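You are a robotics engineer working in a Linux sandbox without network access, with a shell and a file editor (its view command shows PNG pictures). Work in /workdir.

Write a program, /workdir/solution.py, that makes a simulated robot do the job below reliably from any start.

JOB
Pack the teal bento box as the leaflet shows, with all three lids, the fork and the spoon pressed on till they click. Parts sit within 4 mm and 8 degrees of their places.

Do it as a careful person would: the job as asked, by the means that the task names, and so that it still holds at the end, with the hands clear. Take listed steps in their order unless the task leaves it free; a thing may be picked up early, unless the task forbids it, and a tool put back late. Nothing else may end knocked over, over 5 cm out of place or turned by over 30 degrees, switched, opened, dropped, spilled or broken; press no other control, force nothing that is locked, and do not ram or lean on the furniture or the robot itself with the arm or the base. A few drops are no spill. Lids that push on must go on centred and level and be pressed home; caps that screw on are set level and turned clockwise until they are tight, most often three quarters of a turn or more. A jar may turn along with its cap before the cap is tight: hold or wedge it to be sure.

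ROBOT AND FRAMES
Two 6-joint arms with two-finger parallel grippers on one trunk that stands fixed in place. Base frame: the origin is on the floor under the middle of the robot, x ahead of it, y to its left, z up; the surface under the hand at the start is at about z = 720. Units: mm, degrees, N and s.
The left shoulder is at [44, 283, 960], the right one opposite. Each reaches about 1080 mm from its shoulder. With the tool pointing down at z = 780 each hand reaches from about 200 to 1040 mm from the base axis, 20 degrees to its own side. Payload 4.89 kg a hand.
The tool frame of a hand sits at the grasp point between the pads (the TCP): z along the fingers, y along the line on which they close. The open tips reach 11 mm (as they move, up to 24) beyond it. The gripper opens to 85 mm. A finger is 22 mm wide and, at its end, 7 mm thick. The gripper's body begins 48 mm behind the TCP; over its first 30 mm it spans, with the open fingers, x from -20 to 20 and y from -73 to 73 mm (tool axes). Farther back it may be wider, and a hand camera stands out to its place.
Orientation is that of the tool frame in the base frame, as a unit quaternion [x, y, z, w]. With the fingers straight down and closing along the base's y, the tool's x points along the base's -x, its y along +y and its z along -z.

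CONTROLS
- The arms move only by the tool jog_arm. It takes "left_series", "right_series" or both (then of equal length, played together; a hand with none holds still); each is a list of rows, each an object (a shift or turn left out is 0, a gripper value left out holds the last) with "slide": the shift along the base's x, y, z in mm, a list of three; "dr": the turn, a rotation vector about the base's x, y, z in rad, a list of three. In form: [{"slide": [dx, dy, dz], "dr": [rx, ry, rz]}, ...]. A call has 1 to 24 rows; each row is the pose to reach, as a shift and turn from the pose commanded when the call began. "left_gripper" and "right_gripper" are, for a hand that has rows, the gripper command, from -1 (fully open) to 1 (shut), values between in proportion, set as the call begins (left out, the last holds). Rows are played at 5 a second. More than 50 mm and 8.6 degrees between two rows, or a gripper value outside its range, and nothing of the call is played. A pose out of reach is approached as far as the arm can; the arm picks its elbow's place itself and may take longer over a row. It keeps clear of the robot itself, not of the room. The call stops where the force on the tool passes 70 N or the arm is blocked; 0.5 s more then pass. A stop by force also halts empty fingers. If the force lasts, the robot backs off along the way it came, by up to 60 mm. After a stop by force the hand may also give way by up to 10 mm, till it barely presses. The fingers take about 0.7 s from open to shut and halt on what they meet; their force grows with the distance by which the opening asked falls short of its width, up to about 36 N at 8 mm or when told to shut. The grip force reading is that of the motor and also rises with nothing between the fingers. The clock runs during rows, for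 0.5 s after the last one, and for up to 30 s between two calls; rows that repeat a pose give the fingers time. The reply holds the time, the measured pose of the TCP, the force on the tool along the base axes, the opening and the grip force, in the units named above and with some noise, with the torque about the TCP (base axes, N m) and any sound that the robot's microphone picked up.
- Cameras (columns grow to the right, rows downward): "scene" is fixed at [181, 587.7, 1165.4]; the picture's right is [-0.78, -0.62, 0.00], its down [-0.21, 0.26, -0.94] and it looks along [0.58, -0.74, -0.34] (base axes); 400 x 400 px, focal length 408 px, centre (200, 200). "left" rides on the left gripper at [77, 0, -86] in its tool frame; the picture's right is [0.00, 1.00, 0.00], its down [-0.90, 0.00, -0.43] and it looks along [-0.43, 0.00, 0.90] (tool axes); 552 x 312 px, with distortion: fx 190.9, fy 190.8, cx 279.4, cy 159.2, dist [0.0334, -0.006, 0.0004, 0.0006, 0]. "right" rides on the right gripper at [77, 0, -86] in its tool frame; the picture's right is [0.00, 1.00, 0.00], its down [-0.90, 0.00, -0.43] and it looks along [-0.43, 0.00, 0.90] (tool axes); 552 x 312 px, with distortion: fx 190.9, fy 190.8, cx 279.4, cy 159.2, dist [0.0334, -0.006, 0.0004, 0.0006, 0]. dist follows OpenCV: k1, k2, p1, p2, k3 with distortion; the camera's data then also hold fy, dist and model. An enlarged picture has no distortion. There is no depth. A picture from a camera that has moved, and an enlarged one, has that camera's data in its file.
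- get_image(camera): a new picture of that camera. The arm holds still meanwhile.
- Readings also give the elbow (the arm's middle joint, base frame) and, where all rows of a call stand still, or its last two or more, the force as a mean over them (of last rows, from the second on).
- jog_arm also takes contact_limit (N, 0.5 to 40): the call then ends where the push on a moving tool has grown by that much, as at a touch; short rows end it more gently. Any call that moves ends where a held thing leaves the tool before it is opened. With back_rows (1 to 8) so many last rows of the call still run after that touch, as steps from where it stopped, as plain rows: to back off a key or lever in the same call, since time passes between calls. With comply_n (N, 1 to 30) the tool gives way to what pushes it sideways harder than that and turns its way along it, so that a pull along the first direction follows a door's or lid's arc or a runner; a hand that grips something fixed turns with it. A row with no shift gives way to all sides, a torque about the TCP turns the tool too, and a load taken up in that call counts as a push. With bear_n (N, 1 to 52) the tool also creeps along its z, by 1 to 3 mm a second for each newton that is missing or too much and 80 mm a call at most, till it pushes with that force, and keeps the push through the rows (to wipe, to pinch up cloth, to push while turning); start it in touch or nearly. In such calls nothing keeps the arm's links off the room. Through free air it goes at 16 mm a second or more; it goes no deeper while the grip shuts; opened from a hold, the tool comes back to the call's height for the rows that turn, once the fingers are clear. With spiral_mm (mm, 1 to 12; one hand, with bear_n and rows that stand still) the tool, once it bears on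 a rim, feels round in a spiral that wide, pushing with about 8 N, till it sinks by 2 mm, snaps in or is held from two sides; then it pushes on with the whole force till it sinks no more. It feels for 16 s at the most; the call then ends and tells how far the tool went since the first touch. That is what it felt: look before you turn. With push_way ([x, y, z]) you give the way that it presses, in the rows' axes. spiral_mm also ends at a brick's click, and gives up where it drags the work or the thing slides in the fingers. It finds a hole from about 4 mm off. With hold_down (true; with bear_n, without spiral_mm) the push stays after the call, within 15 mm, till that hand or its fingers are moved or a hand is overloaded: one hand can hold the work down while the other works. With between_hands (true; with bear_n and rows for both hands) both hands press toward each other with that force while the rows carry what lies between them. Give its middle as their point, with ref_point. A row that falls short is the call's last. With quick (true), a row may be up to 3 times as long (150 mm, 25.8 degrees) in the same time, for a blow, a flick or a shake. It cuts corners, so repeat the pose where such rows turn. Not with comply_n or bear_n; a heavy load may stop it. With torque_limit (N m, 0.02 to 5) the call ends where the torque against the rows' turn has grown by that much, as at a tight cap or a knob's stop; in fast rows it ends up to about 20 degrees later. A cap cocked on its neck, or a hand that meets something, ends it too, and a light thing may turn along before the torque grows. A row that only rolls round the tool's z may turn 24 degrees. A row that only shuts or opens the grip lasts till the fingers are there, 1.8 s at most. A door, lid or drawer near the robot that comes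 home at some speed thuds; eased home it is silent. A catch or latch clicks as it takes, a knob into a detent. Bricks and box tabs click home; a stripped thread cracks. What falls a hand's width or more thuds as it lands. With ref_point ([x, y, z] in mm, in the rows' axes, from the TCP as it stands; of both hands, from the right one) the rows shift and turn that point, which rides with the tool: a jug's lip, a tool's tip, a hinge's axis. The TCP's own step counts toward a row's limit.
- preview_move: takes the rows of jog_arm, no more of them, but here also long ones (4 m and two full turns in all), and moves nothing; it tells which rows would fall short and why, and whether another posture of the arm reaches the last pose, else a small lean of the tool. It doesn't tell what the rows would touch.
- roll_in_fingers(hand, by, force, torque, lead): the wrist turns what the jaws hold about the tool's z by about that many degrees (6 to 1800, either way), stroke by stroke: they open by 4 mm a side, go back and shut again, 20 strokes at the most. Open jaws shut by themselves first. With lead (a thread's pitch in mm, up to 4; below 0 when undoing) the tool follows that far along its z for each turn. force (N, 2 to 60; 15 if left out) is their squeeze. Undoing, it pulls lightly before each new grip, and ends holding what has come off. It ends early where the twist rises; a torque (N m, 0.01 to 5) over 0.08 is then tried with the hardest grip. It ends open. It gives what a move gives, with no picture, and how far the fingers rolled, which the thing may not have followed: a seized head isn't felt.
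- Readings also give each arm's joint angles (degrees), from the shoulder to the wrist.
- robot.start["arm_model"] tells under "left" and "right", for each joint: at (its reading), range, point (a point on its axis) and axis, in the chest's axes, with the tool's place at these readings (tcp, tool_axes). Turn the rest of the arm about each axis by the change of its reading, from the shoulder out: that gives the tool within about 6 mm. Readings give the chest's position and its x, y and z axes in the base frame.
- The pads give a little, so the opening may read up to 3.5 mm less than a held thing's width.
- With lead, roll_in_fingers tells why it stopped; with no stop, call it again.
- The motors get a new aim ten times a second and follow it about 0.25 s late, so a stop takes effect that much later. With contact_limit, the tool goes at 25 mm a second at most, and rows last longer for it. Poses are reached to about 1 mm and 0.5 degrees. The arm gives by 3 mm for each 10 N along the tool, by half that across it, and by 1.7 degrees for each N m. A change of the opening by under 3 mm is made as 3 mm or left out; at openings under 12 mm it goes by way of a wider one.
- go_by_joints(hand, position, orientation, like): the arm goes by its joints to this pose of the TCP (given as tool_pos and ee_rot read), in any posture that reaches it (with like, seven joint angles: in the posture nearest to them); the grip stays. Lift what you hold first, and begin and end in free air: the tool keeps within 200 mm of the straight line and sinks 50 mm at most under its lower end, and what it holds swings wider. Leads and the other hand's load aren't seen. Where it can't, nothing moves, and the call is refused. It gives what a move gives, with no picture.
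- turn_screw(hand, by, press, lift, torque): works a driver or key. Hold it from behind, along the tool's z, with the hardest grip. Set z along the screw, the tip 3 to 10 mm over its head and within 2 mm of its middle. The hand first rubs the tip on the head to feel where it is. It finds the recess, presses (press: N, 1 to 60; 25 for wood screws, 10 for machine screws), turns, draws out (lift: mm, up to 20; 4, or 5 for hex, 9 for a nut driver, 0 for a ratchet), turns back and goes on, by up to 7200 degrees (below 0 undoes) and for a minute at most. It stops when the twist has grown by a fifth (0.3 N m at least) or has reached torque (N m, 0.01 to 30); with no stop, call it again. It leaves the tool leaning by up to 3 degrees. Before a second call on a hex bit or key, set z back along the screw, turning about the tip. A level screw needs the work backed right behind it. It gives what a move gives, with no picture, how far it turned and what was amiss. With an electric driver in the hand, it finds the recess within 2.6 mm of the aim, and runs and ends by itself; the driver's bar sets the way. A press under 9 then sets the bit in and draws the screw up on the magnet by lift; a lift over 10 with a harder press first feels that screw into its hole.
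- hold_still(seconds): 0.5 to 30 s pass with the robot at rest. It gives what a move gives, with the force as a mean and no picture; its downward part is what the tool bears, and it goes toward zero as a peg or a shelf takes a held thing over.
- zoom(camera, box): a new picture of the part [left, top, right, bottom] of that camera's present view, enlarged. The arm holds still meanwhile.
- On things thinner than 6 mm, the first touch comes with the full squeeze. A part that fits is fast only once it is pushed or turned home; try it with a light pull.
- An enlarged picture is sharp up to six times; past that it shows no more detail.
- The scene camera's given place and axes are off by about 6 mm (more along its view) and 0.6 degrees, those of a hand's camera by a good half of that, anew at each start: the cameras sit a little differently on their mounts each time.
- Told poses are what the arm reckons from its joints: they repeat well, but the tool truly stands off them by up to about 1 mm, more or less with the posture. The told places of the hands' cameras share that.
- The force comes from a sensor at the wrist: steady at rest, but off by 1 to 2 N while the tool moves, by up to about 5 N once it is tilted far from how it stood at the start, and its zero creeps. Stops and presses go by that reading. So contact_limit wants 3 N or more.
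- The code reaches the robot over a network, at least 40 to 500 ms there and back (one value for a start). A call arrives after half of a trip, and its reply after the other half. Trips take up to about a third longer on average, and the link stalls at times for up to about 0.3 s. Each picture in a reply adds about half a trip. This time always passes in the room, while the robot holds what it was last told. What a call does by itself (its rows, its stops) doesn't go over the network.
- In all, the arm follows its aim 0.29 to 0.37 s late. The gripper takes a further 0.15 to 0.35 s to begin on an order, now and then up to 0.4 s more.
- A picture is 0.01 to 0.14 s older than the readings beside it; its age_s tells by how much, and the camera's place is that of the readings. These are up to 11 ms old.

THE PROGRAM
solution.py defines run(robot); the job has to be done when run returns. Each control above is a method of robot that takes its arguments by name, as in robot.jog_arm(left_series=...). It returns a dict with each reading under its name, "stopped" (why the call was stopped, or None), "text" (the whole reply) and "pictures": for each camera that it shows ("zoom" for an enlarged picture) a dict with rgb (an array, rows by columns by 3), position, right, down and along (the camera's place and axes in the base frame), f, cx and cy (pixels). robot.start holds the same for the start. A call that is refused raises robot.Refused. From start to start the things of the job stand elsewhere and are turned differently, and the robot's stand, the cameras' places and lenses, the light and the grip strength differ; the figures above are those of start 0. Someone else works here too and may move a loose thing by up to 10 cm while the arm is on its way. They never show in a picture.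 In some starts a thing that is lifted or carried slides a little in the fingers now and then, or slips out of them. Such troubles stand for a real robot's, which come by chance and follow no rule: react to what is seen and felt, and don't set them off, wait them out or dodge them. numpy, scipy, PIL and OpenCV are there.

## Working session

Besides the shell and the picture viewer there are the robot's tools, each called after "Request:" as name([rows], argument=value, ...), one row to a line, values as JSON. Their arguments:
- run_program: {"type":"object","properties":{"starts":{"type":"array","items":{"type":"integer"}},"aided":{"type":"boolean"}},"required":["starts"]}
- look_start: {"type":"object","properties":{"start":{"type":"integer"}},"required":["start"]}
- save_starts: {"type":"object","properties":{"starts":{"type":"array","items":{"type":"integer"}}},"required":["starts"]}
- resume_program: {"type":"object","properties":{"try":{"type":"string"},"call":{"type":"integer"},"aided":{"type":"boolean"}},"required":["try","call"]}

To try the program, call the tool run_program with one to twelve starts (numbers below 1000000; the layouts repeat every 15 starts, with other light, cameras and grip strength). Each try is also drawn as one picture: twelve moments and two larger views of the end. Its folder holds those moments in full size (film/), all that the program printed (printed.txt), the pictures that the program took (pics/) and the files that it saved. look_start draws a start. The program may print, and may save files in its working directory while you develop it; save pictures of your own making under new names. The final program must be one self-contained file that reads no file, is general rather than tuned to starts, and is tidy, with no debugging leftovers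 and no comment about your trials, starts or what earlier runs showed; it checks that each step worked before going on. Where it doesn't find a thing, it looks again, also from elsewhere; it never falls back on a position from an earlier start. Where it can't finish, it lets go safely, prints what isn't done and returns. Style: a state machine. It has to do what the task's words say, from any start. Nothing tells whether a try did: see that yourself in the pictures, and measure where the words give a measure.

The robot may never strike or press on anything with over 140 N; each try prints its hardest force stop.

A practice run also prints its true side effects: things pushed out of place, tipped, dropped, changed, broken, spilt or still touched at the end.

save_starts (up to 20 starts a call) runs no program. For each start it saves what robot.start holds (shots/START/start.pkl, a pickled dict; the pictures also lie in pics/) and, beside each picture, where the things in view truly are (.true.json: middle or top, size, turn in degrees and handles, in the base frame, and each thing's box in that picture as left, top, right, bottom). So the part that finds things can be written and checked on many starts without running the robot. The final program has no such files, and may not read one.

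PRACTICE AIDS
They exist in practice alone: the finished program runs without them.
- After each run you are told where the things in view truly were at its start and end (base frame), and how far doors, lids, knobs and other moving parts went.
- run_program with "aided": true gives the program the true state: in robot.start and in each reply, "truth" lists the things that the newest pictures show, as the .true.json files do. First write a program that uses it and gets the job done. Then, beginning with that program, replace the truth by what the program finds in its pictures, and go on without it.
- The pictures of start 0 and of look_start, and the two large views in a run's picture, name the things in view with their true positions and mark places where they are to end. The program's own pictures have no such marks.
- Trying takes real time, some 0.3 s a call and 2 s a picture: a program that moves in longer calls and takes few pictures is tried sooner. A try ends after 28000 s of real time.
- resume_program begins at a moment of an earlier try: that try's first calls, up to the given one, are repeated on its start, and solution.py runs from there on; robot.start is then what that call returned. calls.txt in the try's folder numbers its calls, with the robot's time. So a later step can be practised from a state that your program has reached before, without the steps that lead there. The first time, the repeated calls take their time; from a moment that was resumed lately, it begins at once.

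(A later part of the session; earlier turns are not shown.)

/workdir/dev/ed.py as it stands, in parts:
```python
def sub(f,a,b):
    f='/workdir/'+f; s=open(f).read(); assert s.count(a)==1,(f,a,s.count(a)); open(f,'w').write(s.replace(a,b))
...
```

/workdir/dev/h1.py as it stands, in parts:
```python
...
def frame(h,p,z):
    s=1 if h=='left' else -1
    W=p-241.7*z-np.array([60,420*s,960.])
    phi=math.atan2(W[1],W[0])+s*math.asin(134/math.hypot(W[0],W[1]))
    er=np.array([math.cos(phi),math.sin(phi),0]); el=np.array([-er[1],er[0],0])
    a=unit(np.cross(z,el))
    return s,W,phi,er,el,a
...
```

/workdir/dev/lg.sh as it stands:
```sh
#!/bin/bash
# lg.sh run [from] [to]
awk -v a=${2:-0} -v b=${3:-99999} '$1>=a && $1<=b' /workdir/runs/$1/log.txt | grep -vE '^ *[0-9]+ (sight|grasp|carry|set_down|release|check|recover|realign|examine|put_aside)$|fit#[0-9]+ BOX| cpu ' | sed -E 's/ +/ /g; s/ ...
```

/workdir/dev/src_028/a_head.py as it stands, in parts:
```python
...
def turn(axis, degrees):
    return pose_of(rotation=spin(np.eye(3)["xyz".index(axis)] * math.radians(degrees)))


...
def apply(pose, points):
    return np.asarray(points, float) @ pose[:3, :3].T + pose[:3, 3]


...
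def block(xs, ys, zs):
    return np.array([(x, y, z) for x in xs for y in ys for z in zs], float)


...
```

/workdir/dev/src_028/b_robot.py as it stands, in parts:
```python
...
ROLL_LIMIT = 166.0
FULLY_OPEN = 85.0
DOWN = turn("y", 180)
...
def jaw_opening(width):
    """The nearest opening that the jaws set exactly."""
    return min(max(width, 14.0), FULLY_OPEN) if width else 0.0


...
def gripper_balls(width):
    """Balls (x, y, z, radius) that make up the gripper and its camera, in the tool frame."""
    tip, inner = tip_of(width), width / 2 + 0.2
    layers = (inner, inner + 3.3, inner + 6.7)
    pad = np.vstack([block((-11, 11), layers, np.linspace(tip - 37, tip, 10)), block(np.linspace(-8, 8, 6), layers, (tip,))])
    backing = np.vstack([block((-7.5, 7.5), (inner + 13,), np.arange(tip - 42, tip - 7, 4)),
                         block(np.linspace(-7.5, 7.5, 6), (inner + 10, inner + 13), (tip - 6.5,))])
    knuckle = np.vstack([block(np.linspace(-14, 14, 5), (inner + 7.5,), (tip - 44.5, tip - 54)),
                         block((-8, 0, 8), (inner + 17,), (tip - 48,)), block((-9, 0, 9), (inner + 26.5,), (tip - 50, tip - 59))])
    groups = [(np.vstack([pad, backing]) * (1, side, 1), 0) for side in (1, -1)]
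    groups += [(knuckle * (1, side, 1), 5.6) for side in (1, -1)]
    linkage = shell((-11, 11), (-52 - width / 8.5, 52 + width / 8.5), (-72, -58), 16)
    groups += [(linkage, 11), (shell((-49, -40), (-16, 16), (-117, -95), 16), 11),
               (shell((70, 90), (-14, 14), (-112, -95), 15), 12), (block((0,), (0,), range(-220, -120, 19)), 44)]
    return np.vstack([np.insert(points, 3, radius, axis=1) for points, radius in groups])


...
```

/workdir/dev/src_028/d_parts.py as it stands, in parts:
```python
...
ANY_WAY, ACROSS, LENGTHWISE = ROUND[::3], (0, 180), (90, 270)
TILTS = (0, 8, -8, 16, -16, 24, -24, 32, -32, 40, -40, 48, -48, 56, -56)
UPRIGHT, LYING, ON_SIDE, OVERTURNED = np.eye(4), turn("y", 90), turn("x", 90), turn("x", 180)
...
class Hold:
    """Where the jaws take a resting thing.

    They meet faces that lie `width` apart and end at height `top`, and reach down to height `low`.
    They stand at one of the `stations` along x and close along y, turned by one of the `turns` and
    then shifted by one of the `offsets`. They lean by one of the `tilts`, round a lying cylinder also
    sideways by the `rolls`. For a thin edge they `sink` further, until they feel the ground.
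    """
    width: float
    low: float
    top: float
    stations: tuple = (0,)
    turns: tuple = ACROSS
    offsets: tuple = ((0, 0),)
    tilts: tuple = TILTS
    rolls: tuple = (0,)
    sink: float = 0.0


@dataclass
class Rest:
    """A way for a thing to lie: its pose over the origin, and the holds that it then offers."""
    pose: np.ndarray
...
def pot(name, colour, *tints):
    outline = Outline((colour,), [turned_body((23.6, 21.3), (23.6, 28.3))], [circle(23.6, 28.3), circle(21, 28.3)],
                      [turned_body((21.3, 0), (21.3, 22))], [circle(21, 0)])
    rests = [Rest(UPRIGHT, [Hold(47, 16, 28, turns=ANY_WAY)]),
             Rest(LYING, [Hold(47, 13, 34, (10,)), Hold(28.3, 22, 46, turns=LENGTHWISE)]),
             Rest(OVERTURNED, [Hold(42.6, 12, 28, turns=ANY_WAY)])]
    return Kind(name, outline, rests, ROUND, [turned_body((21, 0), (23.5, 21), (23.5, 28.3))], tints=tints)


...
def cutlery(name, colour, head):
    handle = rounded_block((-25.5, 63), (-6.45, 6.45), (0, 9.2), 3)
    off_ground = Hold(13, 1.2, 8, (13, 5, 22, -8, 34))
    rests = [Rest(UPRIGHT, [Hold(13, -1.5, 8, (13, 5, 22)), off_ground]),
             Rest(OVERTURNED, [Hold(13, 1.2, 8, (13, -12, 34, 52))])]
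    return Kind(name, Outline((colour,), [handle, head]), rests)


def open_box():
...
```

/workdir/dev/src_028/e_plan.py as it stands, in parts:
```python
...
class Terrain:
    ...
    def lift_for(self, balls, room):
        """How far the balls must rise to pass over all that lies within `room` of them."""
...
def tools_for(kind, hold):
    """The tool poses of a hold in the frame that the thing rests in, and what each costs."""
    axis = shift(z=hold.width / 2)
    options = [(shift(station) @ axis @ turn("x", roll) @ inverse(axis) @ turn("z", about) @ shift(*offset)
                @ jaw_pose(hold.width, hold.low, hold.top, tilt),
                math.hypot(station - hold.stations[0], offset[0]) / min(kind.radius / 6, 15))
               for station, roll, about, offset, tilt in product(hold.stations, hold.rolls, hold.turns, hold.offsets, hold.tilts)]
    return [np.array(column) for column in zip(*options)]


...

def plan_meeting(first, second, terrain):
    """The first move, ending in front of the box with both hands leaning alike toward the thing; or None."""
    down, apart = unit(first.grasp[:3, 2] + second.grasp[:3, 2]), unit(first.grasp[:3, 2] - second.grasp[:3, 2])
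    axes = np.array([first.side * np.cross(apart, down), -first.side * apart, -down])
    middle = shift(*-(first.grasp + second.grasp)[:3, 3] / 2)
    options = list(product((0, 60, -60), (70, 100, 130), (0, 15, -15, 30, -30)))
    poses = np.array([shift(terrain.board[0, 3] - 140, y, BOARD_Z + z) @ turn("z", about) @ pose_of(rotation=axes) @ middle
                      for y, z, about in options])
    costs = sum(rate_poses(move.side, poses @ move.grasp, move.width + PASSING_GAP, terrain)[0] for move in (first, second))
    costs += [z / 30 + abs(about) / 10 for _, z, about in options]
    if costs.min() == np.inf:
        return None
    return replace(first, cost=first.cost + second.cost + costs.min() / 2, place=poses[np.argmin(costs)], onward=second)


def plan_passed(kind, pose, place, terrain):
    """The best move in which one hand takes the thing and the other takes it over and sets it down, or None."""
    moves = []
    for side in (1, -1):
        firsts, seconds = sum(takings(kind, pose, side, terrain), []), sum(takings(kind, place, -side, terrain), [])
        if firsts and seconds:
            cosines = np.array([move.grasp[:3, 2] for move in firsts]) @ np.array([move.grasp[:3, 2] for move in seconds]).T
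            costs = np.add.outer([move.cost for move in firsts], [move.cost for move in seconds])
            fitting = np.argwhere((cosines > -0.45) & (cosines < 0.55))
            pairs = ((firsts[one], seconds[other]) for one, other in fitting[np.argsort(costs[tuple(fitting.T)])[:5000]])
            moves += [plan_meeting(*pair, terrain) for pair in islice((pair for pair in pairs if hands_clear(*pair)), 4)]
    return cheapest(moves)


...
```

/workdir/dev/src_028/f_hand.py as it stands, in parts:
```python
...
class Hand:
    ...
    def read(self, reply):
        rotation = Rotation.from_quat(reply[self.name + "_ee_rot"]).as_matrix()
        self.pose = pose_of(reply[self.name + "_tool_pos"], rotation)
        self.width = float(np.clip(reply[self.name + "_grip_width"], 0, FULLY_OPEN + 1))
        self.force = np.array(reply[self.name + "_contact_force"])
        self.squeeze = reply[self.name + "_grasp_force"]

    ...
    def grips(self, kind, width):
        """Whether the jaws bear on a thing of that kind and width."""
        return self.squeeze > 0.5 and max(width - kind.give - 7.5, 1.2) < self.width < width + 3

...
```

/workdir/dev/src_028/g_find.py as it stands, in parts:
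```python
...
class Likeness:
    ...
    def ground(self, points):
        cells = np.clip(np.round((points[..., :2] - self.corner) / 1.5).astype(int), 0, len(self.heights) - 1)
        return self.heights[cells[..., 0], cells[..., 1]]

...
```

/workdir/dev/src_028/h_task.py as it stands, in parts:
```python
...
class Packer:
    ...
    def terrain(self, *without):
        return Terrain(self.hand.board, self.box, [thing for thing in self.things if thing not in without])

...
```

```bash
cd /workdir; head -8 runs/028_start222/log.txt | cut -c1-220; head -5 runs/028_start207/log.txt | cut -c1-220; sed -n 100,107p runs/028_start222/calls.txt | cut -c1-220; cat dev/dbg.py | cut -c1-220 | head -120
```

```text
   0 /workdir/runs/028_start222
   0 seek_box
   4 calibrate_cameras
  26 left [-2.1  2.7  0.7] [ 0.3 -0.5  0.3] [0.3] [798.  -29.2 729.1] -0.1686206661040404
  26 right [-4.9  2.  -4.7] [-0.4 -0.1  0.1] [0.4] [796.8 -30.1 729.1] 0.05618003181796814
  26 survey
  44   cpu 7s
  44   found [('big li', 829, -310, 746), ('ice pa', 605, -126, 737), ('pot li', 667, 372, 733), ('pot li', 591, 136, 732), ('spoon', 637, -306, 741), ('carrot', 729, 153, 748), ('brocco', 838, 267, 748), ('fork', 697, -
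   0 /workdir/runs/028_start207
   0 seek_box
   4 calibrate_cameras
  26 left [-1.8  1.3  0.4] [ 0.2 -0.3 -0.1] [0.2] [796.8 -29.6 728.8] -0.004961355569151272
  26 right [-2.3  0.9  2.8] [-0.2  0.1  0. ] [0.5] [797.  -30.  729.2] 0.12807460362275888
100 227.0 s jog_arm
101 227.4 s zoom
102 229.2 s jog_arm
103 231.0 s jog_arm
104 232.5 s jog_arm
105 235.4 s jog_arm
106 237.5 s jog_arm
107 238.8 s jog_arm


# ---- development only ----
import pickle as _pk, re as _re, time as _time
_shots=[]; _fits=[]; _log=open('log.txt','w'); _S={}
def _p(*a):
    print('%4d'%_S['r'].n,*a,file=_log,flush=True)
_picture=Hand.picture
class _Spy:
    def __init__(s,r): s._r=r; s.start=r.start; s.Refused=r.Refused; s.last=r.start; s.n=0; s.truth={}; _S['r']=s
    def __getattr__(s,k):
        f=getattr(s._r,k)
        def g(**kw):
            s.last=r=f(**kw); s.n+=1
            if k=='zoom' and 'heard' in r['text']: _p('   ZOOM heard',[l for l in r['text'].split('\n') if 'heard' in l])
            if k!='zoom':
                h='left' if 'left_series' in kw else 'right'
                extra=[l for l in r['text'].split('\n') if l and not _re.match(r'(t:|left_|right_|chest|truth|\w+ joints allow)',l)]
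                if extra or 'contact_limit' in kw or 'bear_n' in kw or (_S.get('state') in ('grasp','release','hand_over') and len(kw.get(h+'_series',()))==4):
                    _p('    ',h[0],{a:b for a,b in kw.items() if 'series' not in a and 'gripper' not in a},np.array(r[h+'_tool_pos']),'F',np.array(r[h+'_contact_force']),'w',r[h+'_grip_width'],r[h+'_grasp_force'],_re.sub
            return r
        return g
def _pic(self,*b):
    v=_picture(self,*b); p=dict(self.robot.last['pictures']['zoom'])
    p['jpg']=cv2.imencode('.png',np.asarray(p.pop('rgb')))[1]
    v.no=len(_shots)
    _shots.append(dict(p=p,pos=v.tool[:3,3].copy(),mount=self.mount.copy(),white=self.white,w=self.width,hand=self.name,call=self.robot.n,truth=self.robot.last.get('truth'),state=_S.get('state')))
    return v
Hand.picture=_pic
_kinds={k:v for k,v in list(globals().items()) if isinstance(v,Kind)}
def _oname(o): return next((k for k,v in _kinds.items() if v.outline is o),'BOX')
def _desc(a,b):
    return '%s rot %s'%(b[:3,3]-a[:3,3],np.degrees(turn_between(a,b)))
_fit=fit
def fit(outline,pose,views,spread,reach,*a,**k):
    r=_fit(outline,pose,views,spread,reach,*a,**k)
    if _S.get('state') not in ('survey','seek_box') or (outline is BOX and _S.get('state')=='survey'):
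        _fits.append(dict(kind=_oname(outline),start=pose,pose=r.pose,views=[v.no for v in views],match=r.match,state=_S.get('state'),step=_S.get('step')))
        if _S.get('deep',0)==0: _p('     fit#%d'%(len(_fits)-1),_oname(outline),[v.no for v in views],'m %.2f sh %.2f'%(r.match,r.shown),r.pose[:3,3],'lean %.1f'%lean(r.pose),'d',_desc(pose,r.pose))
    return r
def _quiet(name):
    f=globals()[name]
    def g(*a,**k):
        n=len(_fits); _S['deep']=1
        try: r=f(*a,**k)
        finally: _S['deep']=0
        F=_fits[n:]; i=next((j for j,x in enumerate(F) if x['match']==r.match and (name!='measure' or x['pose'] is r.pose)),0)
        if F and not _S.get('mute'): _p('     fit#%d'%(n+i),name,F[i]['views'],'m',' '.join(('*' if j==i else '')+'%.0f'%(100*x['match']) for j,x in enumerate(F)),'sh %.2f'%r.shown,F[i]['pose'][:3,3],'lean %.1f'%lean(F[i
        return r
    globals()[name]=g
_quiet('measure'); _quiet('measure_held')
def _mute(name):
    f=globals()[name]
    def g(*a,**k):
        _S['deep']=1
        try: return f(*a,**k)
        finally: _S['deep']=0
    globals()[name]=g
_mute('measure_box'); _mute('still_there')
_search=search_pose; _searches=[]
def _kn(kind): return next(k for k,v in _kinds.items() if v is kind)
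def search_pose(kind,spot,views,terrain,levels,hints):
    P=_S['packer']; _searches.append(dict(kind=_kn(kind),spot=spot,views=[v.no for v in views],board=P.hand.board,box=P.box,levels=levels,call=P.robot.n,hints=hints,
        others=[(_kn(t.kind),t.pose) for t in P.things if t is not P.thing and not t.vague]))
    _S['mute']=1
    try: r=_search(kind,spot,views,terrain,levels,hints)
    finally: _S['mute']=0
    _p('     search#%d'%(len(_searches)-1),[v.no for v in views],r and 'm %.2f fit#%d'%(r.match,next(i for i,f in enumerate(_fits) if f['pose'] is r.pose)))
    return r
_bel=believable
def believable(kind,found,views,terrain):
    r=_bel(kind,found,views,terrain); s=colour_share(kind,found.pose,views,terrain)
    if not r or s<0.5 or found.match<0.55: _p('     believable',kind.name,r,'m %.2f share %.2f'%(found.match,s))
    return r
_states=[]
def _wrap(name):
    f=getattr(Packer,name)
    def g(self):
        _S['state']=name; _S['packer']=self; _S['step']=self.step.name if self.step else ''; t=_time.process_time()
        if name not in('choose','judge','plan'): _p(name)
        if name in('choose','survey'): _states.append(dict(call=self.robot.n,name=name,board=self.hand.board,box=self.box,shot=len(_shots),things=[(_kn(t.kind),t.pose,t.vague,t.packed) for t in self.things]))
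        try: nxt=f(self)
        except Exception as e:
            _p('  !!',repr(e)); raise
        finally:
            if _time.process_time()-t>4: _p('  cpu %.0fs'%(_time.process_time()-t))
        if name in('plan','make_room') and nxt in(self.sight,self.grasp):
            m=self.move; _p('=====',self.step.name,'try',self.step.tries,'LR'[m.side<0],'cost %.1f'%m.cost,'staged'*m.staged,('PASS w%.0f%s'%(m.onward.width,'s'*m.onward.staged) if m.onward else ''),'w',m.width,'room %.1
        if name=='survey': _p('  found',[(t.kind.name[:6],*t.middle.round().astype(int).tolist()) for t in self.things if not t.packed and (t.vague or self.surveys==1)])
        if name=='calibrate_cameras':
            for h in self.hands.values(): _p(h.name,h.mount[:3],np.degrees(h.mount[3:6]),100*h.mount[6:],h.board[:3,3],heading(h.board))
        
        if name=='make_room' and nxt==self.push: m=self.move; _p('  PUSH',self.thing.kind.name,'LR'[m.side<0],'cost %.1f'%m.cost,'way',(m.place-self.thing.pose)[:3,3],'from',self.thing.middle,'tilt %.0f'%lean(self.thing.
        if nxt==self.slide_box: m=self.move; _p('  SLIDE','LR'[m.side<0],'cost %.1f'%m.cost,'way',(m.place-self.box_top().pose)[:3,3],'at',m.grasp[:3,3])
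        if name=='release': _p('  left at',_desc(self.move.place,self.thing.pose))
        if name=='judge': _p('  judged',self.thing.kind.name,np.array(self.errors_of(self.thing,self.step)) if self.thing.kind is self.step.kind else '',self.thing.packed,'->',nxt.__name__)
        if name=='examine':
            th=self.thing; T=[t for t in self.robot.last.get('truth') or _shots[-1]['truth'] or [] if 'centre' in t]; T=sorted(T,key=lambda t:np.linalg.norm(t['centre']-th.middle)+100*(th.kind.name.split()[-1] not in t['
            _p('  examined',th.kind.name,nxt.__name__,th.middle,'lean %.0f'%lean(th.pose),'TRUE',*([T[0][k] for k in('name','centre','tilt','yaw')] if T else ''))
        if name in('make_room','put_aside','recover'): _p('  ->',nxt and nxt.__name__,self.thing and self.thing.kind.name)
        if name in('inspect','realign'): _p('  box',_desc(self.hand.board,self.box))
        if name=='inspect': _p('  undone',[s.name for s in self.steps if s.thing is None][:3])
        if _S.get('stop') and _S['stop'](self,name): return None
        return nxt
    g.__name__=name; setattr(Packer,name,g)
for _n in ('seek_box calibrate_cameras survey choose sight grasp carry set_down release press check recover finish inspect make_room put_aside examine judge hand_over realign plan push slide_box').split():
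    if hasattr(Packer,_n): _wrap(_n)
_run=run
def run(robot):
    np.set_printoptions(precision=1,suppress=True,linewidth=200)
    _S['r']=spy=_Spy(robot); import os; _p(os.getcwd())
    try: _run(spy)
    finally: _pk.dump(_shots,open('shots.pkl','wb')); _pk.dump(_fits,open('fits.pkl','wb')); _pk.dump(_searches,open('searches.pkl','wb')); _pk.dump(_states,open('states.pkl','wb')); _log.close()
```

```bash
cd /workdir; W=170 dev/lg.sh 028_start222 139 245 | grep -v realign
```

```text
 139 box [0.8 -8.6 0.] rot [0. -0. -6.6]
 141 fit#52 measure_held [49] m 98 98 *96 98 98 100 sh 0.36 [794. -73.9 789.2] lean 0.2 d [0. 0.1 0.] rot [-0. 0. -0.]
 144 l cl6 [794.7 -73.5 814.1] F [1.1 -0.9 -0.5] w 2.6 33.5 
 146 l cl8 [794. -73.4 810.2] F [1.1 -1.1 1.6] w 2.6 33.5 row 6 : 
 146 !! Blocked('the divider did not enter its seat')
 159 box [-0.8 -13. 0.] rot [0. -0. -8.3]
 161 fit#59 measure_held [54] m 98 98 *96 98 98 98 sh 0.36 [792.3 -79. 789.4] lean 0.4 d [-0. 0.1 0.] rot [-0. 0. -0.]
 164 l cl6 [791.6 -79.8 814.] F [0.7 -0.7 -0.2] w 2.6 33.0 
 166 l cl8 [791.2 -79.5 810.3] F [1.3 -0.7 0.3] w 2.6 33.6 row 6 : 
 166 !! Blocked('the divider did not enter its seat')
 179 box [-2.2 -18.9 0.] rot [0. -0. -10.4]
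 181 fit#64 measure_held [59] m *98 98 98 98 98 98 sh 0.36 [788.2 -84.2 788.9] lean 0.0 d [-0.3 0.1 -0.] rot [-0. 0. -0.]
 184 l cl6 [791. -85.1 825.1] F [0.4 -0.7 0.5] w 3.6 34.1 row 3 : 
 184 !! Blocked('the divider met something on its way down')
 197 box [0.1 -16.7 0.] rot [0. -0. -9.5]
 199 fit#71 measure_held [64] m *51 51 51 50 42 72 sh 0.36 [791.9 -82.5 788.3] lean 0.3 d [0. -0. -0.8] rot [0. -0. 0.]
 201 fit#77 measure_held [65] m *51 51 51 51 20 35 sh 0.36 [824.9 -36.4 789.1] lean 0.3 d [0.1 -0. -0.3] rot [0. -0. -0.]
 204 l cl6 [795.5 -81.9 819.3] F [1.1 -0.9 0.2] w 3.3 34.0 row 4 : 
 204 !! Blocked('the divider met something on its way down')
 217 box [23.4 -18. 0.] rot [0. -0. -5.]
 219 fit#99 measure_held [70] m 84 84 82 *95 93 95 sh 0.39 [814. -83.1 789.1] lean 3.1 d [-3.1 0.3 0.1] rot [0.3 2.6 -0.5]
 222 l cl6 [820.3 -82.8 820.3] F [0.2 1.2 -0.1] w 3.6 34.1 row 3 : 
 222 !! Blocked('the divider met something on its way down')
 235 box [28. -25.2 0.] rot [0. -0. -6.1]
 237 fit#103 measure_held [75] m *96 96 96 96 96 94 sh 0.39 [820.8 -91.1 788.9] lean 0.3 d [-0.4 0. -0.5] rot [0. -0. 0.]
 240 l cl6 [824.8 -91.5 819.4] F [-0.1 0.4 -0.1] w 3.3 34.1 row 3 : 
 240 !! Blocked('the divider met something on its way down')
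 241 l [824.7 -91.9 819.5] F [0.7 -1. 0.2] w 0.0 31.8 row 2 : the held thing left the tool
 243 -> survey divider
 243 survey
```

```bash
cd /workdir; cat dev/vf.py | head -30; python dev/vf.py 028_start222 s39 s44 s59 s64 s56 s61
```

```text
import sys; sys.path.insert(0,'/workdir/dev')
from lib import *
# vf.py run fitno...   draws the fits ; 'sN' = plain shot N
run=sys.argv[1]; V=shots(run); F=pickle.load(open(f'/workdir/runs/{run}/fits.pkl','rb')); ims=[]
for a in sys.argv[2:]:
    if a[0]=='s': im=show(V[int(a[1:])]); cv2.putText(im,a,(3,12),0,.45,(0,0,255),1); ims.append(im); continue
    f=F[int(a)]; o=BOX if f['kind']=='BOX' else globals()[f['kind']].outline
    for n in f['views']:
        im=draw(V[n],o,f['pose']); cv2.putText(im,f'{a}:{n}',(3,12),0,.45,(0,0,255),1); ims.append(im)
grid(ims,3)
```

View /tmp/m.png

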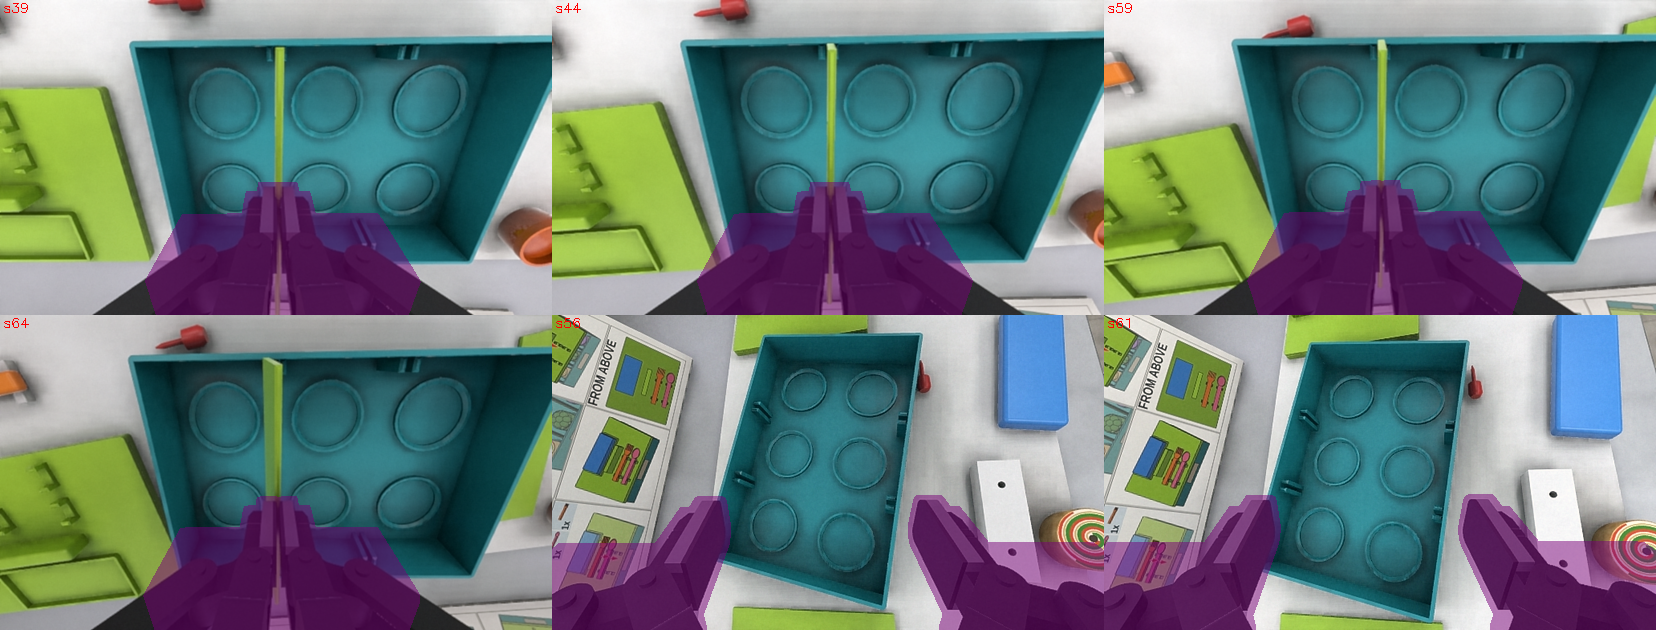

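```bash
cd /workdir; n=$(grep -n "fell short" runs/028_start207/log.txt | head -1 | cut -d: -f1); sed -n "$((n-16)),$((n+8))p" runs/028_start207/log.txt | cut -c1-200; n=$(grep -n "fell short" runs/028_start207/log.txt | tail -1 | cut -d: -f1); echo ...; sed -n "$((n-3)),$((n+22))p" runs/028_start207/log.txt | cut -c1-200
```

```text
 738 examine
 747      search#6 [231, 232, 233, 234] m 0.98 fit#668
 747   examined spoon judge [ 661.2 -252.6  733.8] lean 180 TRUE pink lunch spoon [661.0, -253.0, 733.0] 180 -104.0
 747   judged spoon [231.  -57.7 180. ] False -> choose
 747 inspect
 757      fit#675 BIG_LID [235, 236, 237, 238] m 0.62 sh 0.90 [796.8 -31.9 771.5] lean 0.0 d [ 0.3 -0.2 -0. ] rot [ 0. -0. -0.]
 757   box [-0.  -2.3  0. ] rot [ 0.  -0.  -0.4]
 757   undone ['spoon']
 757   judged spoon [230.9 -57.7 180. ] False -> choose
 757 ===== spoon try 3 L cost 22.9  PASS w13 w 13 room 14.0 tilt 24 58 [ 660.5 -251.9  733.4]
 757 grasp
 759      l {'contact_limit': 6} [ 670.6 -214.9  755.4] F [ 1.5 -0.8  0.3] w 31.7 0.1 
 760      l {} [ 670.6 -214.9  755.6] F [ 1.4 -0.3 -0.3] w 12.8 23.6 
 760 carry
 763      fit#679 measure_held [239] m *100 100 100 100 98 98 sh 0.36 [656.9  66.2 840.4] lean 98.0 d [-0.   0.2 -1. ] rot [-0. -0. -0.]
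 763 hand_over
 764   !! Blocked('the hand fell short of its goal')
 764 recover
 766   -> carry spoon
 766 carry
 768      fit#688 measure_held [240] m 60 60 38 *100 100 100 sh 0.29 [656.4  67.3 847.3] lean 100.3 d [-0.1  0.3  6.3] rot [ 2.2 -0.2 -0.1]
 768 hand_over
 769   !! Blocked('the hand fell short of its goal')
 769 recover
 771   -> carry spoon
...
 830 carry
 833      fit#749 measure_held [255] m *100 100 100 100 100 100 sh 0.71 [657.1  63.6 840.7] lean 90.1 d [-0.   0.5  0.3] rot [-0. -0. -0.]
 833 hand_over
 834   !! Blocked('the hand fell short of its goal')
 834 recover
 836   -> carry spoon
 836 carry
 838      fit#758 measure_held [256] m 28 30 0 *100 100 100 sh 0.62 [657.3  70.8 854.3] lean 81.3 d [-0.1  7.8 13.8] rot [-8.9 -0.3 -0.1]
 838 hand_over
 839      l {} [657.   77.1 773.5] F [ 1.3 -1.4 -1.2] w 0.0 1.9 stopped in row 7 : the held thing left the tool
 839   !! Blocked('stopped in row 7 (left hand): the held thing left the tool; the commanded pose is now the measured one')
 839 recover
 842   -> survey spoon
 842 survey
 860   found [('spoon', 682, -39, 737)]
 860 examine
 869      search#7 [265, 266, 267, 268] m 0.97 fit#762
 869   examined spoon judge [682.9 -39.5 735.7] lean 29 TRUE pink lunch spoon [683.0, -40.0, 736.0] 34 57.0
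 869   judged spoon [ 50.4 -55.4 148.9] False -> choose
 869 inspect
 877      fit#773 BIG_LID [269, 270, 271, 272] m 0.62 sh 0.90 [796.8 -31.8 771.5] lean 0.0 d [ 0.1 -0.1 -0. ] rot [-0.  -0.   0.2]
 877   box [-0.  -2.2  0. ] rot [ 0.  -0.  -0.5]
 877   undone ['spoon']
 877   judged spoon [ 50.4 -55.4 148.7] False -> choose
 877 make_room
 877   PUSH spoon L cost inf way [ -0. -72.   0.] from [682.9 -39.5 735.7] tilt 29
```

```bash
cd /workdir; n=$(grep -n "did not enter" runs/028_start219/log.txt | head -1 | cut -d: -f1); sed -n "$((n-26)),$((n+50))p" runs/028_start219/log.txt | cut -c1-170 | grep -vE "^ *[0-9]+ +(-> )?(realign|carry|set_down|recover|grasp|sight)"
```

```text
 786      r {} [ 968.2 -386.2  769.3] F [1.3 0.1 0.1] w 12.0 27.3 
 789      fit#591 measure_held [239] m 87 87 87 *97 97 97 sh 0.40 [ 927.  -385.5  777.6] lean 0.1 d [-0.   0.   0.2] rot [0.3 0.2 0.3]
 791      r {'contact_limit': 6} [ 927.1 -384.   771.5] F [ 1.4  0.3 -0.5] w 12.0 26.9 
 792      r {'contact_limit': 5} [ 927.7 -384.3  769.8] F [ 1.  -0.6  0.8] w 12.0 27.2 
 792 release
 793      r {} [ 927.7 -384.2  769.7] F [1.7 0.  0.8] w 29.1 0.0 
 794      r {} [ 927.2 -385.   814.8] F [ 1.3 -0.3 -0.7] w 29.1 0.1 
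 794   left at [ 0.2 -0.2  0.7] rot [0.1 0.4 0.1]
 794 check
 798      fit#599 measure [240, 241] m 96 97 97 97 96 *95 sh 0.88 [ 926.1 -384.7  728.9] lean 0.0 d [-0.4  0.7 -0.7] rot [-0.1 -0.4 -0. ]
 798   judged big lid [355.3 -42.7  45.3] False -> choose
 798 inspect
 809   box [ 0.7 -0.2  0. ] rot [-0.  -0.   0.5]
 809   undone ['big lid', 'ice pack', 'fork']
 809   judged big lid [355.3 -42.7  45.3] False -> choose
 811 ===== big lid try 2 R cost 5.3   w 12 room 14.0 tilt 16 16 [ 926.1 -384.7  746.4]
 813      r {'contact_limit': 6} [ 923.5 -387.5  769.5] F [0.1 0.2 0.6] w 31.2 0.1 
 814      r {} [ 923.5 -387.5  769.6] F [1.6 0.5 1.2] w 12.0 28.1 
 816      fit#613 measure_held [246] m 98 98 *94 98 98 98 sh 0.31 [897.4 -30.5 796.5] lean 0.2 d [ 0.1 -0.5  0.1] rot [-0. -0.  0.]
 818      r {'contact_limit': 6} [896.6 -33.3 820.2] F [ 1.2 -0.5  0.1] w 12.0 27.8 
 819      r {'contact_limit': 8} [897.2 -34.1 817.6] F [ 1.5 -1.1  1.4] w 12.0 28.0 stopped in row 11 : 
 819   !! Blocked('the big lid did not enter its seat')
 833   box [ 0.7 -0.2  0. ] rot [-0.  -0.   0.5]
 835      fit#618 measure_held [251] m *97 97 97 98 98 98 sh 0.32 [898.2 -31.2 797.1] lean 0.1 d [ 0.  -0.6  0.2] rot [-0. -0.  0.]
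 837      r {'contact_limit': 6} [897.1 -33.4 820.4] F [ 1.3 -0.9  0. ] w 12.0 28.0 
 838      r {'contact_limit': 8} [897.3 -33.3 817.7] F [ 1.4 -0.9  1.9] w 12.0 28.3 stopped in row 12 : 
 838   !! Blocked('the big lid did not enter its seat')
 852   box [ 0.7 -0.2  0. ] rot [-0.  -0.   0.5]
 854      fit#625 measure_held [256] m *97 97 97 98 97 98 sh 0.32 [897.6 -31.4 796.4] lean 0.3 d [ 0.  -0.2  0.1] rot [-0. -0.  0.]
 856      r {'contact_limit': 6} [895.6 -33.4 820.4] F [ 1.4  0.1 -0.2] w 12.0 27.9 
 857      r {'contact_limit': 8} [896.7 -33.7 817.5] F [1.1 0.  1. ] w 12.0 27.7 stopped in row 11 : 
 857   !! Blocked('the big lid did not enter its seat')
 871   box [ 0.7 -0.2  0. ] rot [-0.  -0.   0.5]
 873      fit#632 measure_held [261] m *97 97 97 98 98 98 sh 0.32 [897.8 -31.  797.3] lean 0.1 d [ 0.  -0.1  0.1] rot [-0. -0.  0.]
 875      r {'contact_limit': 6} [898.4 -32.8 821.2] F [ 1.3 -0.6 -0.9] w 12.0 27.8 
 876      r {'contact_limit': 8} [898.3 -33.3 812.1] F [ 0.2 -0.3  0.3] w 12.0 28.5 stopped in row 17 : 
 876 release
 877      r {} [898.3 -33.3 812.1] F [ 0.5 -0.6  0.2] w 29.1 0.0 heard: snap
 878      r {} [898.4 -33.5 856.3] F [ 0.7 -1.  -0.2] w 29.1 0.0 
 878   left at [ 1.1 -0.1  0.1] rot [-0.  -0.1 -0.2]
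 878 check
 882      fit#643 measure [262, 263] m 91 90 89 89 91 *91 sh 0.78 [898.1 -29.9 771.6] lean 0.0 d [-0.3  0.7 -0.1] rot [0.  0.1 0. ]
 882   judged big lid [ 0. -0.  0.] True -> choose
 882 inspect
 892      fit#644 BIG_LID [264, 265, 266, 267] m 0.95 sh 0.90 [897.1 -29.7 771.9] lean 0.0 d [-0.5 -0.8 -0. ] rot [0.  0.  0.1]
 892   box [ 0.9 -0.3  0. ] rot [-0.  -0.   0.4]
 892   undone ['ice pack', 'fork', 'spoon']
 894 ===== ice pack try 1 R cost 16.5   w 46 room 7.1 tilt 34 32 [693.9 -20.8 736.5]
 898      fit#651 measure [268, 269] m 97 98 98 98 98 *98 sh 1.00 [696.4 -21.5 728.9] lean 0.0 d [ 3.2 -1.1  1.3] rot [-2.4 -4.2 -0.3]
 900      r {'contact_limit': 6} [691.1 -56.  761.4] F [ 0.6 -1.1  0.2] w 56.4 0.1 
 901      r {} [691.1 -56.1 761.3] F [ 0.2 -1.5  0.4] w 46.0 27.9 
 903      fit#653 measure_held [270] m 99 *100 100 100 100 100 sh 0.85 [946.2 -29.9 808. ] lean 0.3 d [0.  0.5 0.3] rot [-0. -0.  0.]
 905      r {'contact_limit': 6} [947.1 -65.5 823.5] F [ 1.1 -1.5  0.1] w 46.0 28.4 
```

```bash
cd /workdir
cat > /tmp/e1.py <<'E'
import sys; sys.path.insert(0,'/workdir/dev')
from ed import *
sub('src/b_robot.py','''    groups += [(knuckle * (1, side, 1), 5.6) for side in (1, -1)]
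''','''    groups += [(knuckle * (1, side, 1), 5.6) for side in (1, -1)]
    if 0 < width <= LEAST_OPEN:
        groups.append((block((-11, 11), np.linspace(-inner, inner, 7), (tip,)), 0))
''')
sub('src/b_robot.py','''    """Balls (x, y, z, radius) that make up the gripper and its camera, in the tool frame."""''',
'''    """Balls (x, y, z, radius) that make up the gripper and its camera, in the tool frame.

    They also fill a narrow gap between the pads, where a wall would be pinched along with a thin part.
    """''')
sub('src/b_robot.py','FULLY_OPEN = 85.0','LEAST_OPEN, FULLY_OPEN = 14.0, 85.0')
sub('src/b_robot.py','min(max(width, 14.0), FULLY_OPEN)','min(max(width, LEAST_OPEN), FULLY_OPEN)')
sub('src/f_hand.py','< self.width < width + 3','< self.width < width + min(width / 2, 3)')
sub('src/d_parts.py','''             Rest(OVERTURNED, [Hold(13, 1.2, 8, (13, -12, 34, 52))])]
''','''             Rest(OVERTURNED, [Hold(13, 1.2, 8, (13, -12, 34, 52))])]
    axis = head[:, 1].max()
    rests += [Rest(turn("x", about), [Hold(9.2, axis + low, axis + 5, (13, -12, 34, 52)) for low in (-3, 0.5)]) for about in (90, -90)]
''')
sub('src/d_parts.py','''For a thin edge they `sink` further, until they feel the ground.
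''','''For a thin edge they `sink` further, until they feel the ground.
    A hold that is a makeshift has a `cost` of its own.
''')
sub('src/d_parts.py','''    sink: float = 0.0


@dataclass
class Rest''','''    sink: float = 0.0
    cost: float = 0.0


@dataclass
class Rest''')
sub('src/d_parts.py','''    rests = [Rest(UPRIGHT, [Hold(47, 16, 28, turns=ANY_WAY)]),
''','''    by_rim = Hold(5, 23.3, 28.3, (0,), ANY_WAY, ((0, 21),), TILTS[:3], cost=40)
    rests = [Rest(UPRIGHT, [Hold(47, 16, 28, turns=ANY_WAY), by_rim]),
''')
sub('src/e_plan.py','''                math.hypot(station - hold.stations[0], offset[0]) / min(kind.radius / 6, 15))''',
'''                hold.cost + math.hypot(station - hold.stations[0], offset[0]) / min(kind.radius / 6, 15))''')
sub('src/e_plan.py','def plan_meeting(first, second, terrain):','def plan_meeting(kind, first, second, terrain):')
sub('src/e_plan.py','''    costs += [z / 30 + abs(about) / 10 for _, z, about in options]
''','''    costs += [z / 30 + abs(about) / 10 for _, z, about in options]
    costs[[terrain.lift_for(np.insert(apply(pose, kind.skin), 3, 0, axis=1), 15.0) > -15 for pose in poses]] = np.inf
''')
sub('src/e_plan.py','(70, 100, 130), (0, 15','(70, 100, 130, 160), (0, 15')
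sub('src/e_plan.py','[plan_meeting(*pair, terrain)','[plan_meeting(kind, *pair, terrain)')
E
python /tmp/e1.py; cat dev/t13.py; cat dev/t14.py | head -40
```

```text
import sys,time,os; sys.path.insert(0,'/workdir/dev')
from t11 import *
class R: start={'pictures':{n:dict(rgb=np.zeros((312,552,3))) for n in('left','right')},**{n+k:v for n in('left','right') for k,v in dict(_ee_rot=[0,1,0,0],_tool_pos=[0,0,0],_grip_width=85,_contact_force=[0,0,0],_grasp_force=0).items()}}
def packer(st):
    P=Packer(R); P.box=st['box']
    for h in P.hands.values(): h.board=st['board']
    P.things=[Thing(globals()[k],p,v,q) for k,p,v,q in st['things']]; P.use=lambda side:None
    for s in P.steps:
        if s.base is None or s.base.thing:
            s.thing=next((t for t in P.things if t.packed and t.kind is s.kind and distance(t.pose,P.home_of(s))<40),None)
    P.step=P.next_step(); return P
import lib; ENDS=[]; _tc=lib.taking_cost
def _tc2(k,p,t): c=_tc(k,p,t); ENDS.append((c,p)); return c
lib.taking_cost=_tc2
def go(P,tag,n=7):
    out=[]; t0=time.time()
    for _ in range(n):
        nxt=P.choose()
        if nxt==P.plan: nxt=nxt()
        if nxt==P.make_room: ENDS.clear(); nxt=nxt()
        m=P.move; th=P.thing
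        if nxt==P.push:
            end=next(p for c,p in ENDS[1:] if c==m.cost); out.append('push %s -> %s %.0fdeg c%.0f t%.0f'%((m.place-th.pose)[:2,3].round(),(apply(end,th.kind.middle)-th.middle)[:2].round(),np.degrees(turn_between(th.pose,end)[2]),m.cost,lean(th.pose@m.grasp@DOWN))); th.pose=end; P.step.pushes+=1
        elif nxt==P.slide_box:
            top=P.box_top(); out.append('SLIDE %s c%.0f at %s t%.0f'%((m.place-top.pose)[:2,3].round(),m.cost,m.grasp[:3,3].round(),tilt_of(top.pose@m.grasp))); P.box_stands_at(m.place@inverse(top.pose)@P.box)
        elif nxt in(P.sight,P.grasp):
            out.append('%s%s c%.0f w%.0f r%.1f t%.0f/%.0f%s'%(th.kind.name[:6],' PASS' if m.onward else ' staged(%.0f)'%lean(m.place)*m.staged,m.cost,m.width,m.room,lean(th.pose@m.grasp@DOWN),lean(m.place@m.grasp@DOWN),''))
            if not m.staged: out.append('OK'); break
            th.pose=levelled(th.kind,m.place,P.levels())
        else: out.append(nxt.__name__); break
    print(tag,'%.0fs'%(time.time()-t0),' | '.join(out),flush=True)
if __name__=='__main__':
  for a in sys.argv[1:]:
    run,i=a.split(':'); run=run if '_' in run else '026_start'+run; s,kind,others,raw,T=case(run,int(i))
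    st=[x for x in pk(run,'states') if x['call']<=s['call']][-1]; P=packer(dict(st,board=s['board'],box=s['box']))
    views=[without_lookalikes(v,kind,others,True) for v in raw]
    r=search_pose(kind,s['spot'],views,Terrain(s['board'],s['box'],others),s['levels'],s['hints'])
    P.things=[t for t in P.things if not t.vague and (t.kind is not kind or np.linalg.norm(t.middle-T['centre'])>30)]+[Thing(kind,r.pose)]; P.inspected=True; P.thing=P.things[-1]
    for o in P.things[:-1]:
        if not o.packed and np.linalg.norm(o.middle-P.thing.middle)<kind.radius+35: a0=o.middle; P.follow(o,raw); print('  follow',o.kind.name,o.middle-a0)
    for q in P.steps: q.pushes=2*('nopush' in os.environ)
    go(P,'%s %s e%.1f lean %.0f/%.0f m%.2f'%(a,kind.name,np.linalg.norm(P.things[-1].middle-T['centre']),lean(r.pose),T['tilt'],r.match))
import sys; sys.path.insert(0,'/workdir/dev')
from t13 import *
def load(a):
    run,i=a.split(':'); run=run if '_' in run else '026_start'+run; s,kind,others,raw,T=case(run,int(i))
    st=[x for x in pk(run,'states') if x['call']<=s['call']][-1]; P=packer(dict(st,board=s['board'],box=s['box']))
    views=[without_lookalikes(v,kind,others,True) for v in raw]
    r=search_pose(kind,s['spot'],views,Terrain(s['board'],s['box'],others),s['levels'],s['hints'])
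    P.things=[t for t in P.things if not t.vague and (t.kind is not kind or np.linalg.norm(t.middle-T['centre'])>30)]+[Thing(kind,r.pose)]; P.inspected=True
    return P,P.things[-1],raw
def plan_view(P,th,R=130):
    c=th.middle; im=np.full((360,360,3),255,'u1'); px=lambda p:np.int32(np.round((c[[1,0]]-p[...,[1,0]])*180/R+180))
    for b in [apply(P.box,b) for b in box_solids()+fixtures()]: cv2.polylines(im,[cv2.convexHull(px(b))],True,(160,120,0))
    cv2.polylines(im,[cv2.convexHull(px(apply(P.hand.board,block(*BOARD,(0,)))))],True,(180,180,180))
    for t in P.things:
        for b in t.bodies(): cv2.polylines(im,[cv2.convexHull(px(b))],True,(0,0,255) if t is th else (0,0,0))
    return im
if __name__=='__main__':
    ims=[]
    for a in sys.argv[1:]:
        P,th,raw=load(a); ims.append(plan_view(P,th)); 
        print(a,P.step.name,th.middle,'taking',taking_cost(th.kind,th.pose,P.terrain(th)),[ (t.kind.name,t.middle.round()) for t in P.things if t is not th and t.kind is th.kind])
    grid(ims,4)
```

```bash
cd /workdir; python - <<'E'
import glob,re
import numpy as np
rows=[]
for f in sorted(glob.glob('runs/02[3-8]_start*/log.txt')):
    L=open(f).read().split('\n'); 
    for i,l in enumerate(L):
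        if '=====' in l and 'divider' in l and 'w 3 ' in l and 'staged' not in l and 'PASS' not in l:
            blk=[]
            for m in L[i+1:]:
                if '=====' in m: break
                blk.append(m)
            mh=[m for m in blk if 'measure_held' in m]
            bad=[m for m in blk if '!!' in m]
            if not mh or (bad and 'left the tool' in bad[0] and blk.index(bad[0])<blk.index(mh[0])+3): continue
            d=np.array(re.search(r' d \[([^\]]*)\]',mh[0]).group(1).split(),float)
            rows.append((np.linalg.norm(d),f[5:17],re.search(r' m ([^s]*)sh',mh[0]).group(1),d,bad[0][12:60] if bad else ''))
rows.sort(key=lambda r:-r[0]); print(len(rows),np.percentile([r[0] for r in rows],[50,75,90]))
for r in rows[:14]+[r for r in rows[14:] if r[4]]: print('%.1f'%r[0],*r[1:])
E
grep -h "left the tool" runs/02[3-8]_start*/log.txt | grep -v "!!" | grep -v inject | wc -l; for f in runs/02[3-8]_start*/log.txt; do b=$(grep -m1 " right \[" $f | sed -E 's/.*\] \[([^]]*)\] [-0-9.e]*$/\1/'); grep "left the tool" $f | grep -v "!!" | sed -E "s/^ *[0-9]+ +([lr]) \{[^}]*\} \[([^]]*)\].*row ([0-9]+).*/\2 \3 $b/" ; done | awk '{printf "(%d,%d,%d r%d) ", $1-$5,$2-$6,$3-$7,$4}'
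```

```text
121 [0.36055513 0.76157731 1.41774469]
2.8 023_start25/ 86 86 *95 95 97  [-2.8  0.3  0.3] ocked('the divider did not enter its seat')
2.3 024_start39/ *100 100 100 100 100 98  [ 1.   0.  -2.1] 
2.2 026_start202 *100 100 93 100 100 100  [ 2.1 -0.  -0.6] 
2.1 025_start202 *100 100 100 100 100 100  [0.  0.  2.1] 
2.0 028_start210 *100 100 95 100 100 100  [-0.2 -0.1  2. ] 
1.9 027_start205 *100 100 100 100 100 100  [ 0.8 -0.  -1.7] 
1.7 023_start27/ 63 69 *98 100 96  [1.7 0.  0.1] 
1.6 028_start202 *100 100 100 100 100 100  [-1.   0.1  1.3] 
1.6 027_start202 *100 100 94 100 100 100  [-0.3  0.   1.6] 
1.6 027_start214 *100 100 100 100 100 100  [ 0.6 -0.  -1.5] 
1.5 028_start222 *98 94 90 100 100 100  [-0.2  0.1  1.5] ocked('the divider did not enter its seat')
1.5 028_start217 *100 100 100 100 100 100  [-0.4  0.1  1.4] 
1.4 024_start126 *97 94 88 94 97 94  [-0.2 -0.1  1.4] 
1.4 028_start221 *100 100 100 100 100 100  [-0.8  0.1  1.1] 
1.2 026_start203 *100 100 100 100 100 100  [ 0.1  0.2 -1.2] ocked('the divider did not enter its seat')
1.1 023_start26/ 94 *98 100 100 100  [1.1 0.  0. ] ocked('the divider did not enter its seat')
0.1 023_start26/ *98 97 100 100 100  [-0.1  0.  -0. ] ocked('the divider did not enter its seat')
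0.0 023_start34/ *92 94 94 96 96  [ 0.  0. -0.] ocked('the divider did not enter its seat')
99
(63,118,103 r9) (-25,295,36 r4) (-153,350,32 r4) (2,307,33 r4) (-19,137,93 r11) (6,85,75 r5) (-178,158,33 r4) (-74,318,32 r4) (16,103,93 r7) (-15,169,93 r9) (-79,289,31 r4) (-100,390,34 r4) (-146,358,35 r4) (-36,75,91 r11) (-7,169,34 r4) (-18,252,36 r4) (24,-147,26 r2) (37,268,33 r4) (-113,83,89 r19) (-121,143,77 r17) (-185,325,31 r4) (-15,-143,26 r1) (9,160,97 r5) (-79,290,31 r4) (-201,-25,118 r5) (-3,239,35 r4) (94,-349,206 r5) (18,-183,122 r4) (-225,40,27 r4) (-34,145,90 r7) (36,75,81 r16) (0,195,34 r4) (-37,165,36 r4) (-203,37,34 r4) (6,63,42 r4) (8,-99,104 r10) (-111,170,31 r4) (-170,154,31 r4) (-37,74,35 r4) (-170,249,32 r4) (-171,249,31 r4) (20,359,102 r3) (-82,287,33 r4) (33,77,109 r5) (-82,178,98 r8) (-221,39,30 r4) (-36,75,92 r11) (-139,142,56 r1) (17,317,102 r5) (8,293,104 r6) (-37,165,36 r4) (-38,166,35 r4) (-11,123,102 r6) (-195,39,32 r4) (-135,371,35 r4) (-169,372,34 r4) (-18,252,36 r4) (-138,-81,132 r6) (-93,231,31 r4) (41,85,38 r10) (-82,286,33 r4) (-89,304,30 r4) (-104,-99,25 r4) (-105,-99,26 r2) (100,163,101 r5) (-157,56,94 r12) (-38,73,36 r11) (-161,-89,121 r5) (-82,287,33 r4) (-33,193,95 r8) (35,76,37 r11) (-162,320,36 r4) (-91,158,31 r4) (-151,61,86 r7) (-197,296,32 r4) (-38,167,37 r4) (-4,70,42 r4) (37,75,35 r11) (-89,304,30 r4) (-140,107,44 r7) (5,83,102 r10) (35,3,41 r4) (-95,337,69 r2) (-95,337,33 r4) (-26,89,94 r9) (-76,184,31 r4) (-161,-85,117 r5) (-184,167,78 r22) (-160,148,104 r4) (5,176,36 r4) (18,148,36 r4) (18,148,35 r4) (-75,180,33 r4) (15,360,105 r2) (-3,239,35 r4) (27,-61,90 r2) (-120,216,33 r4) (-24,56,82 r7) (-136,130,94 r5) 
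```

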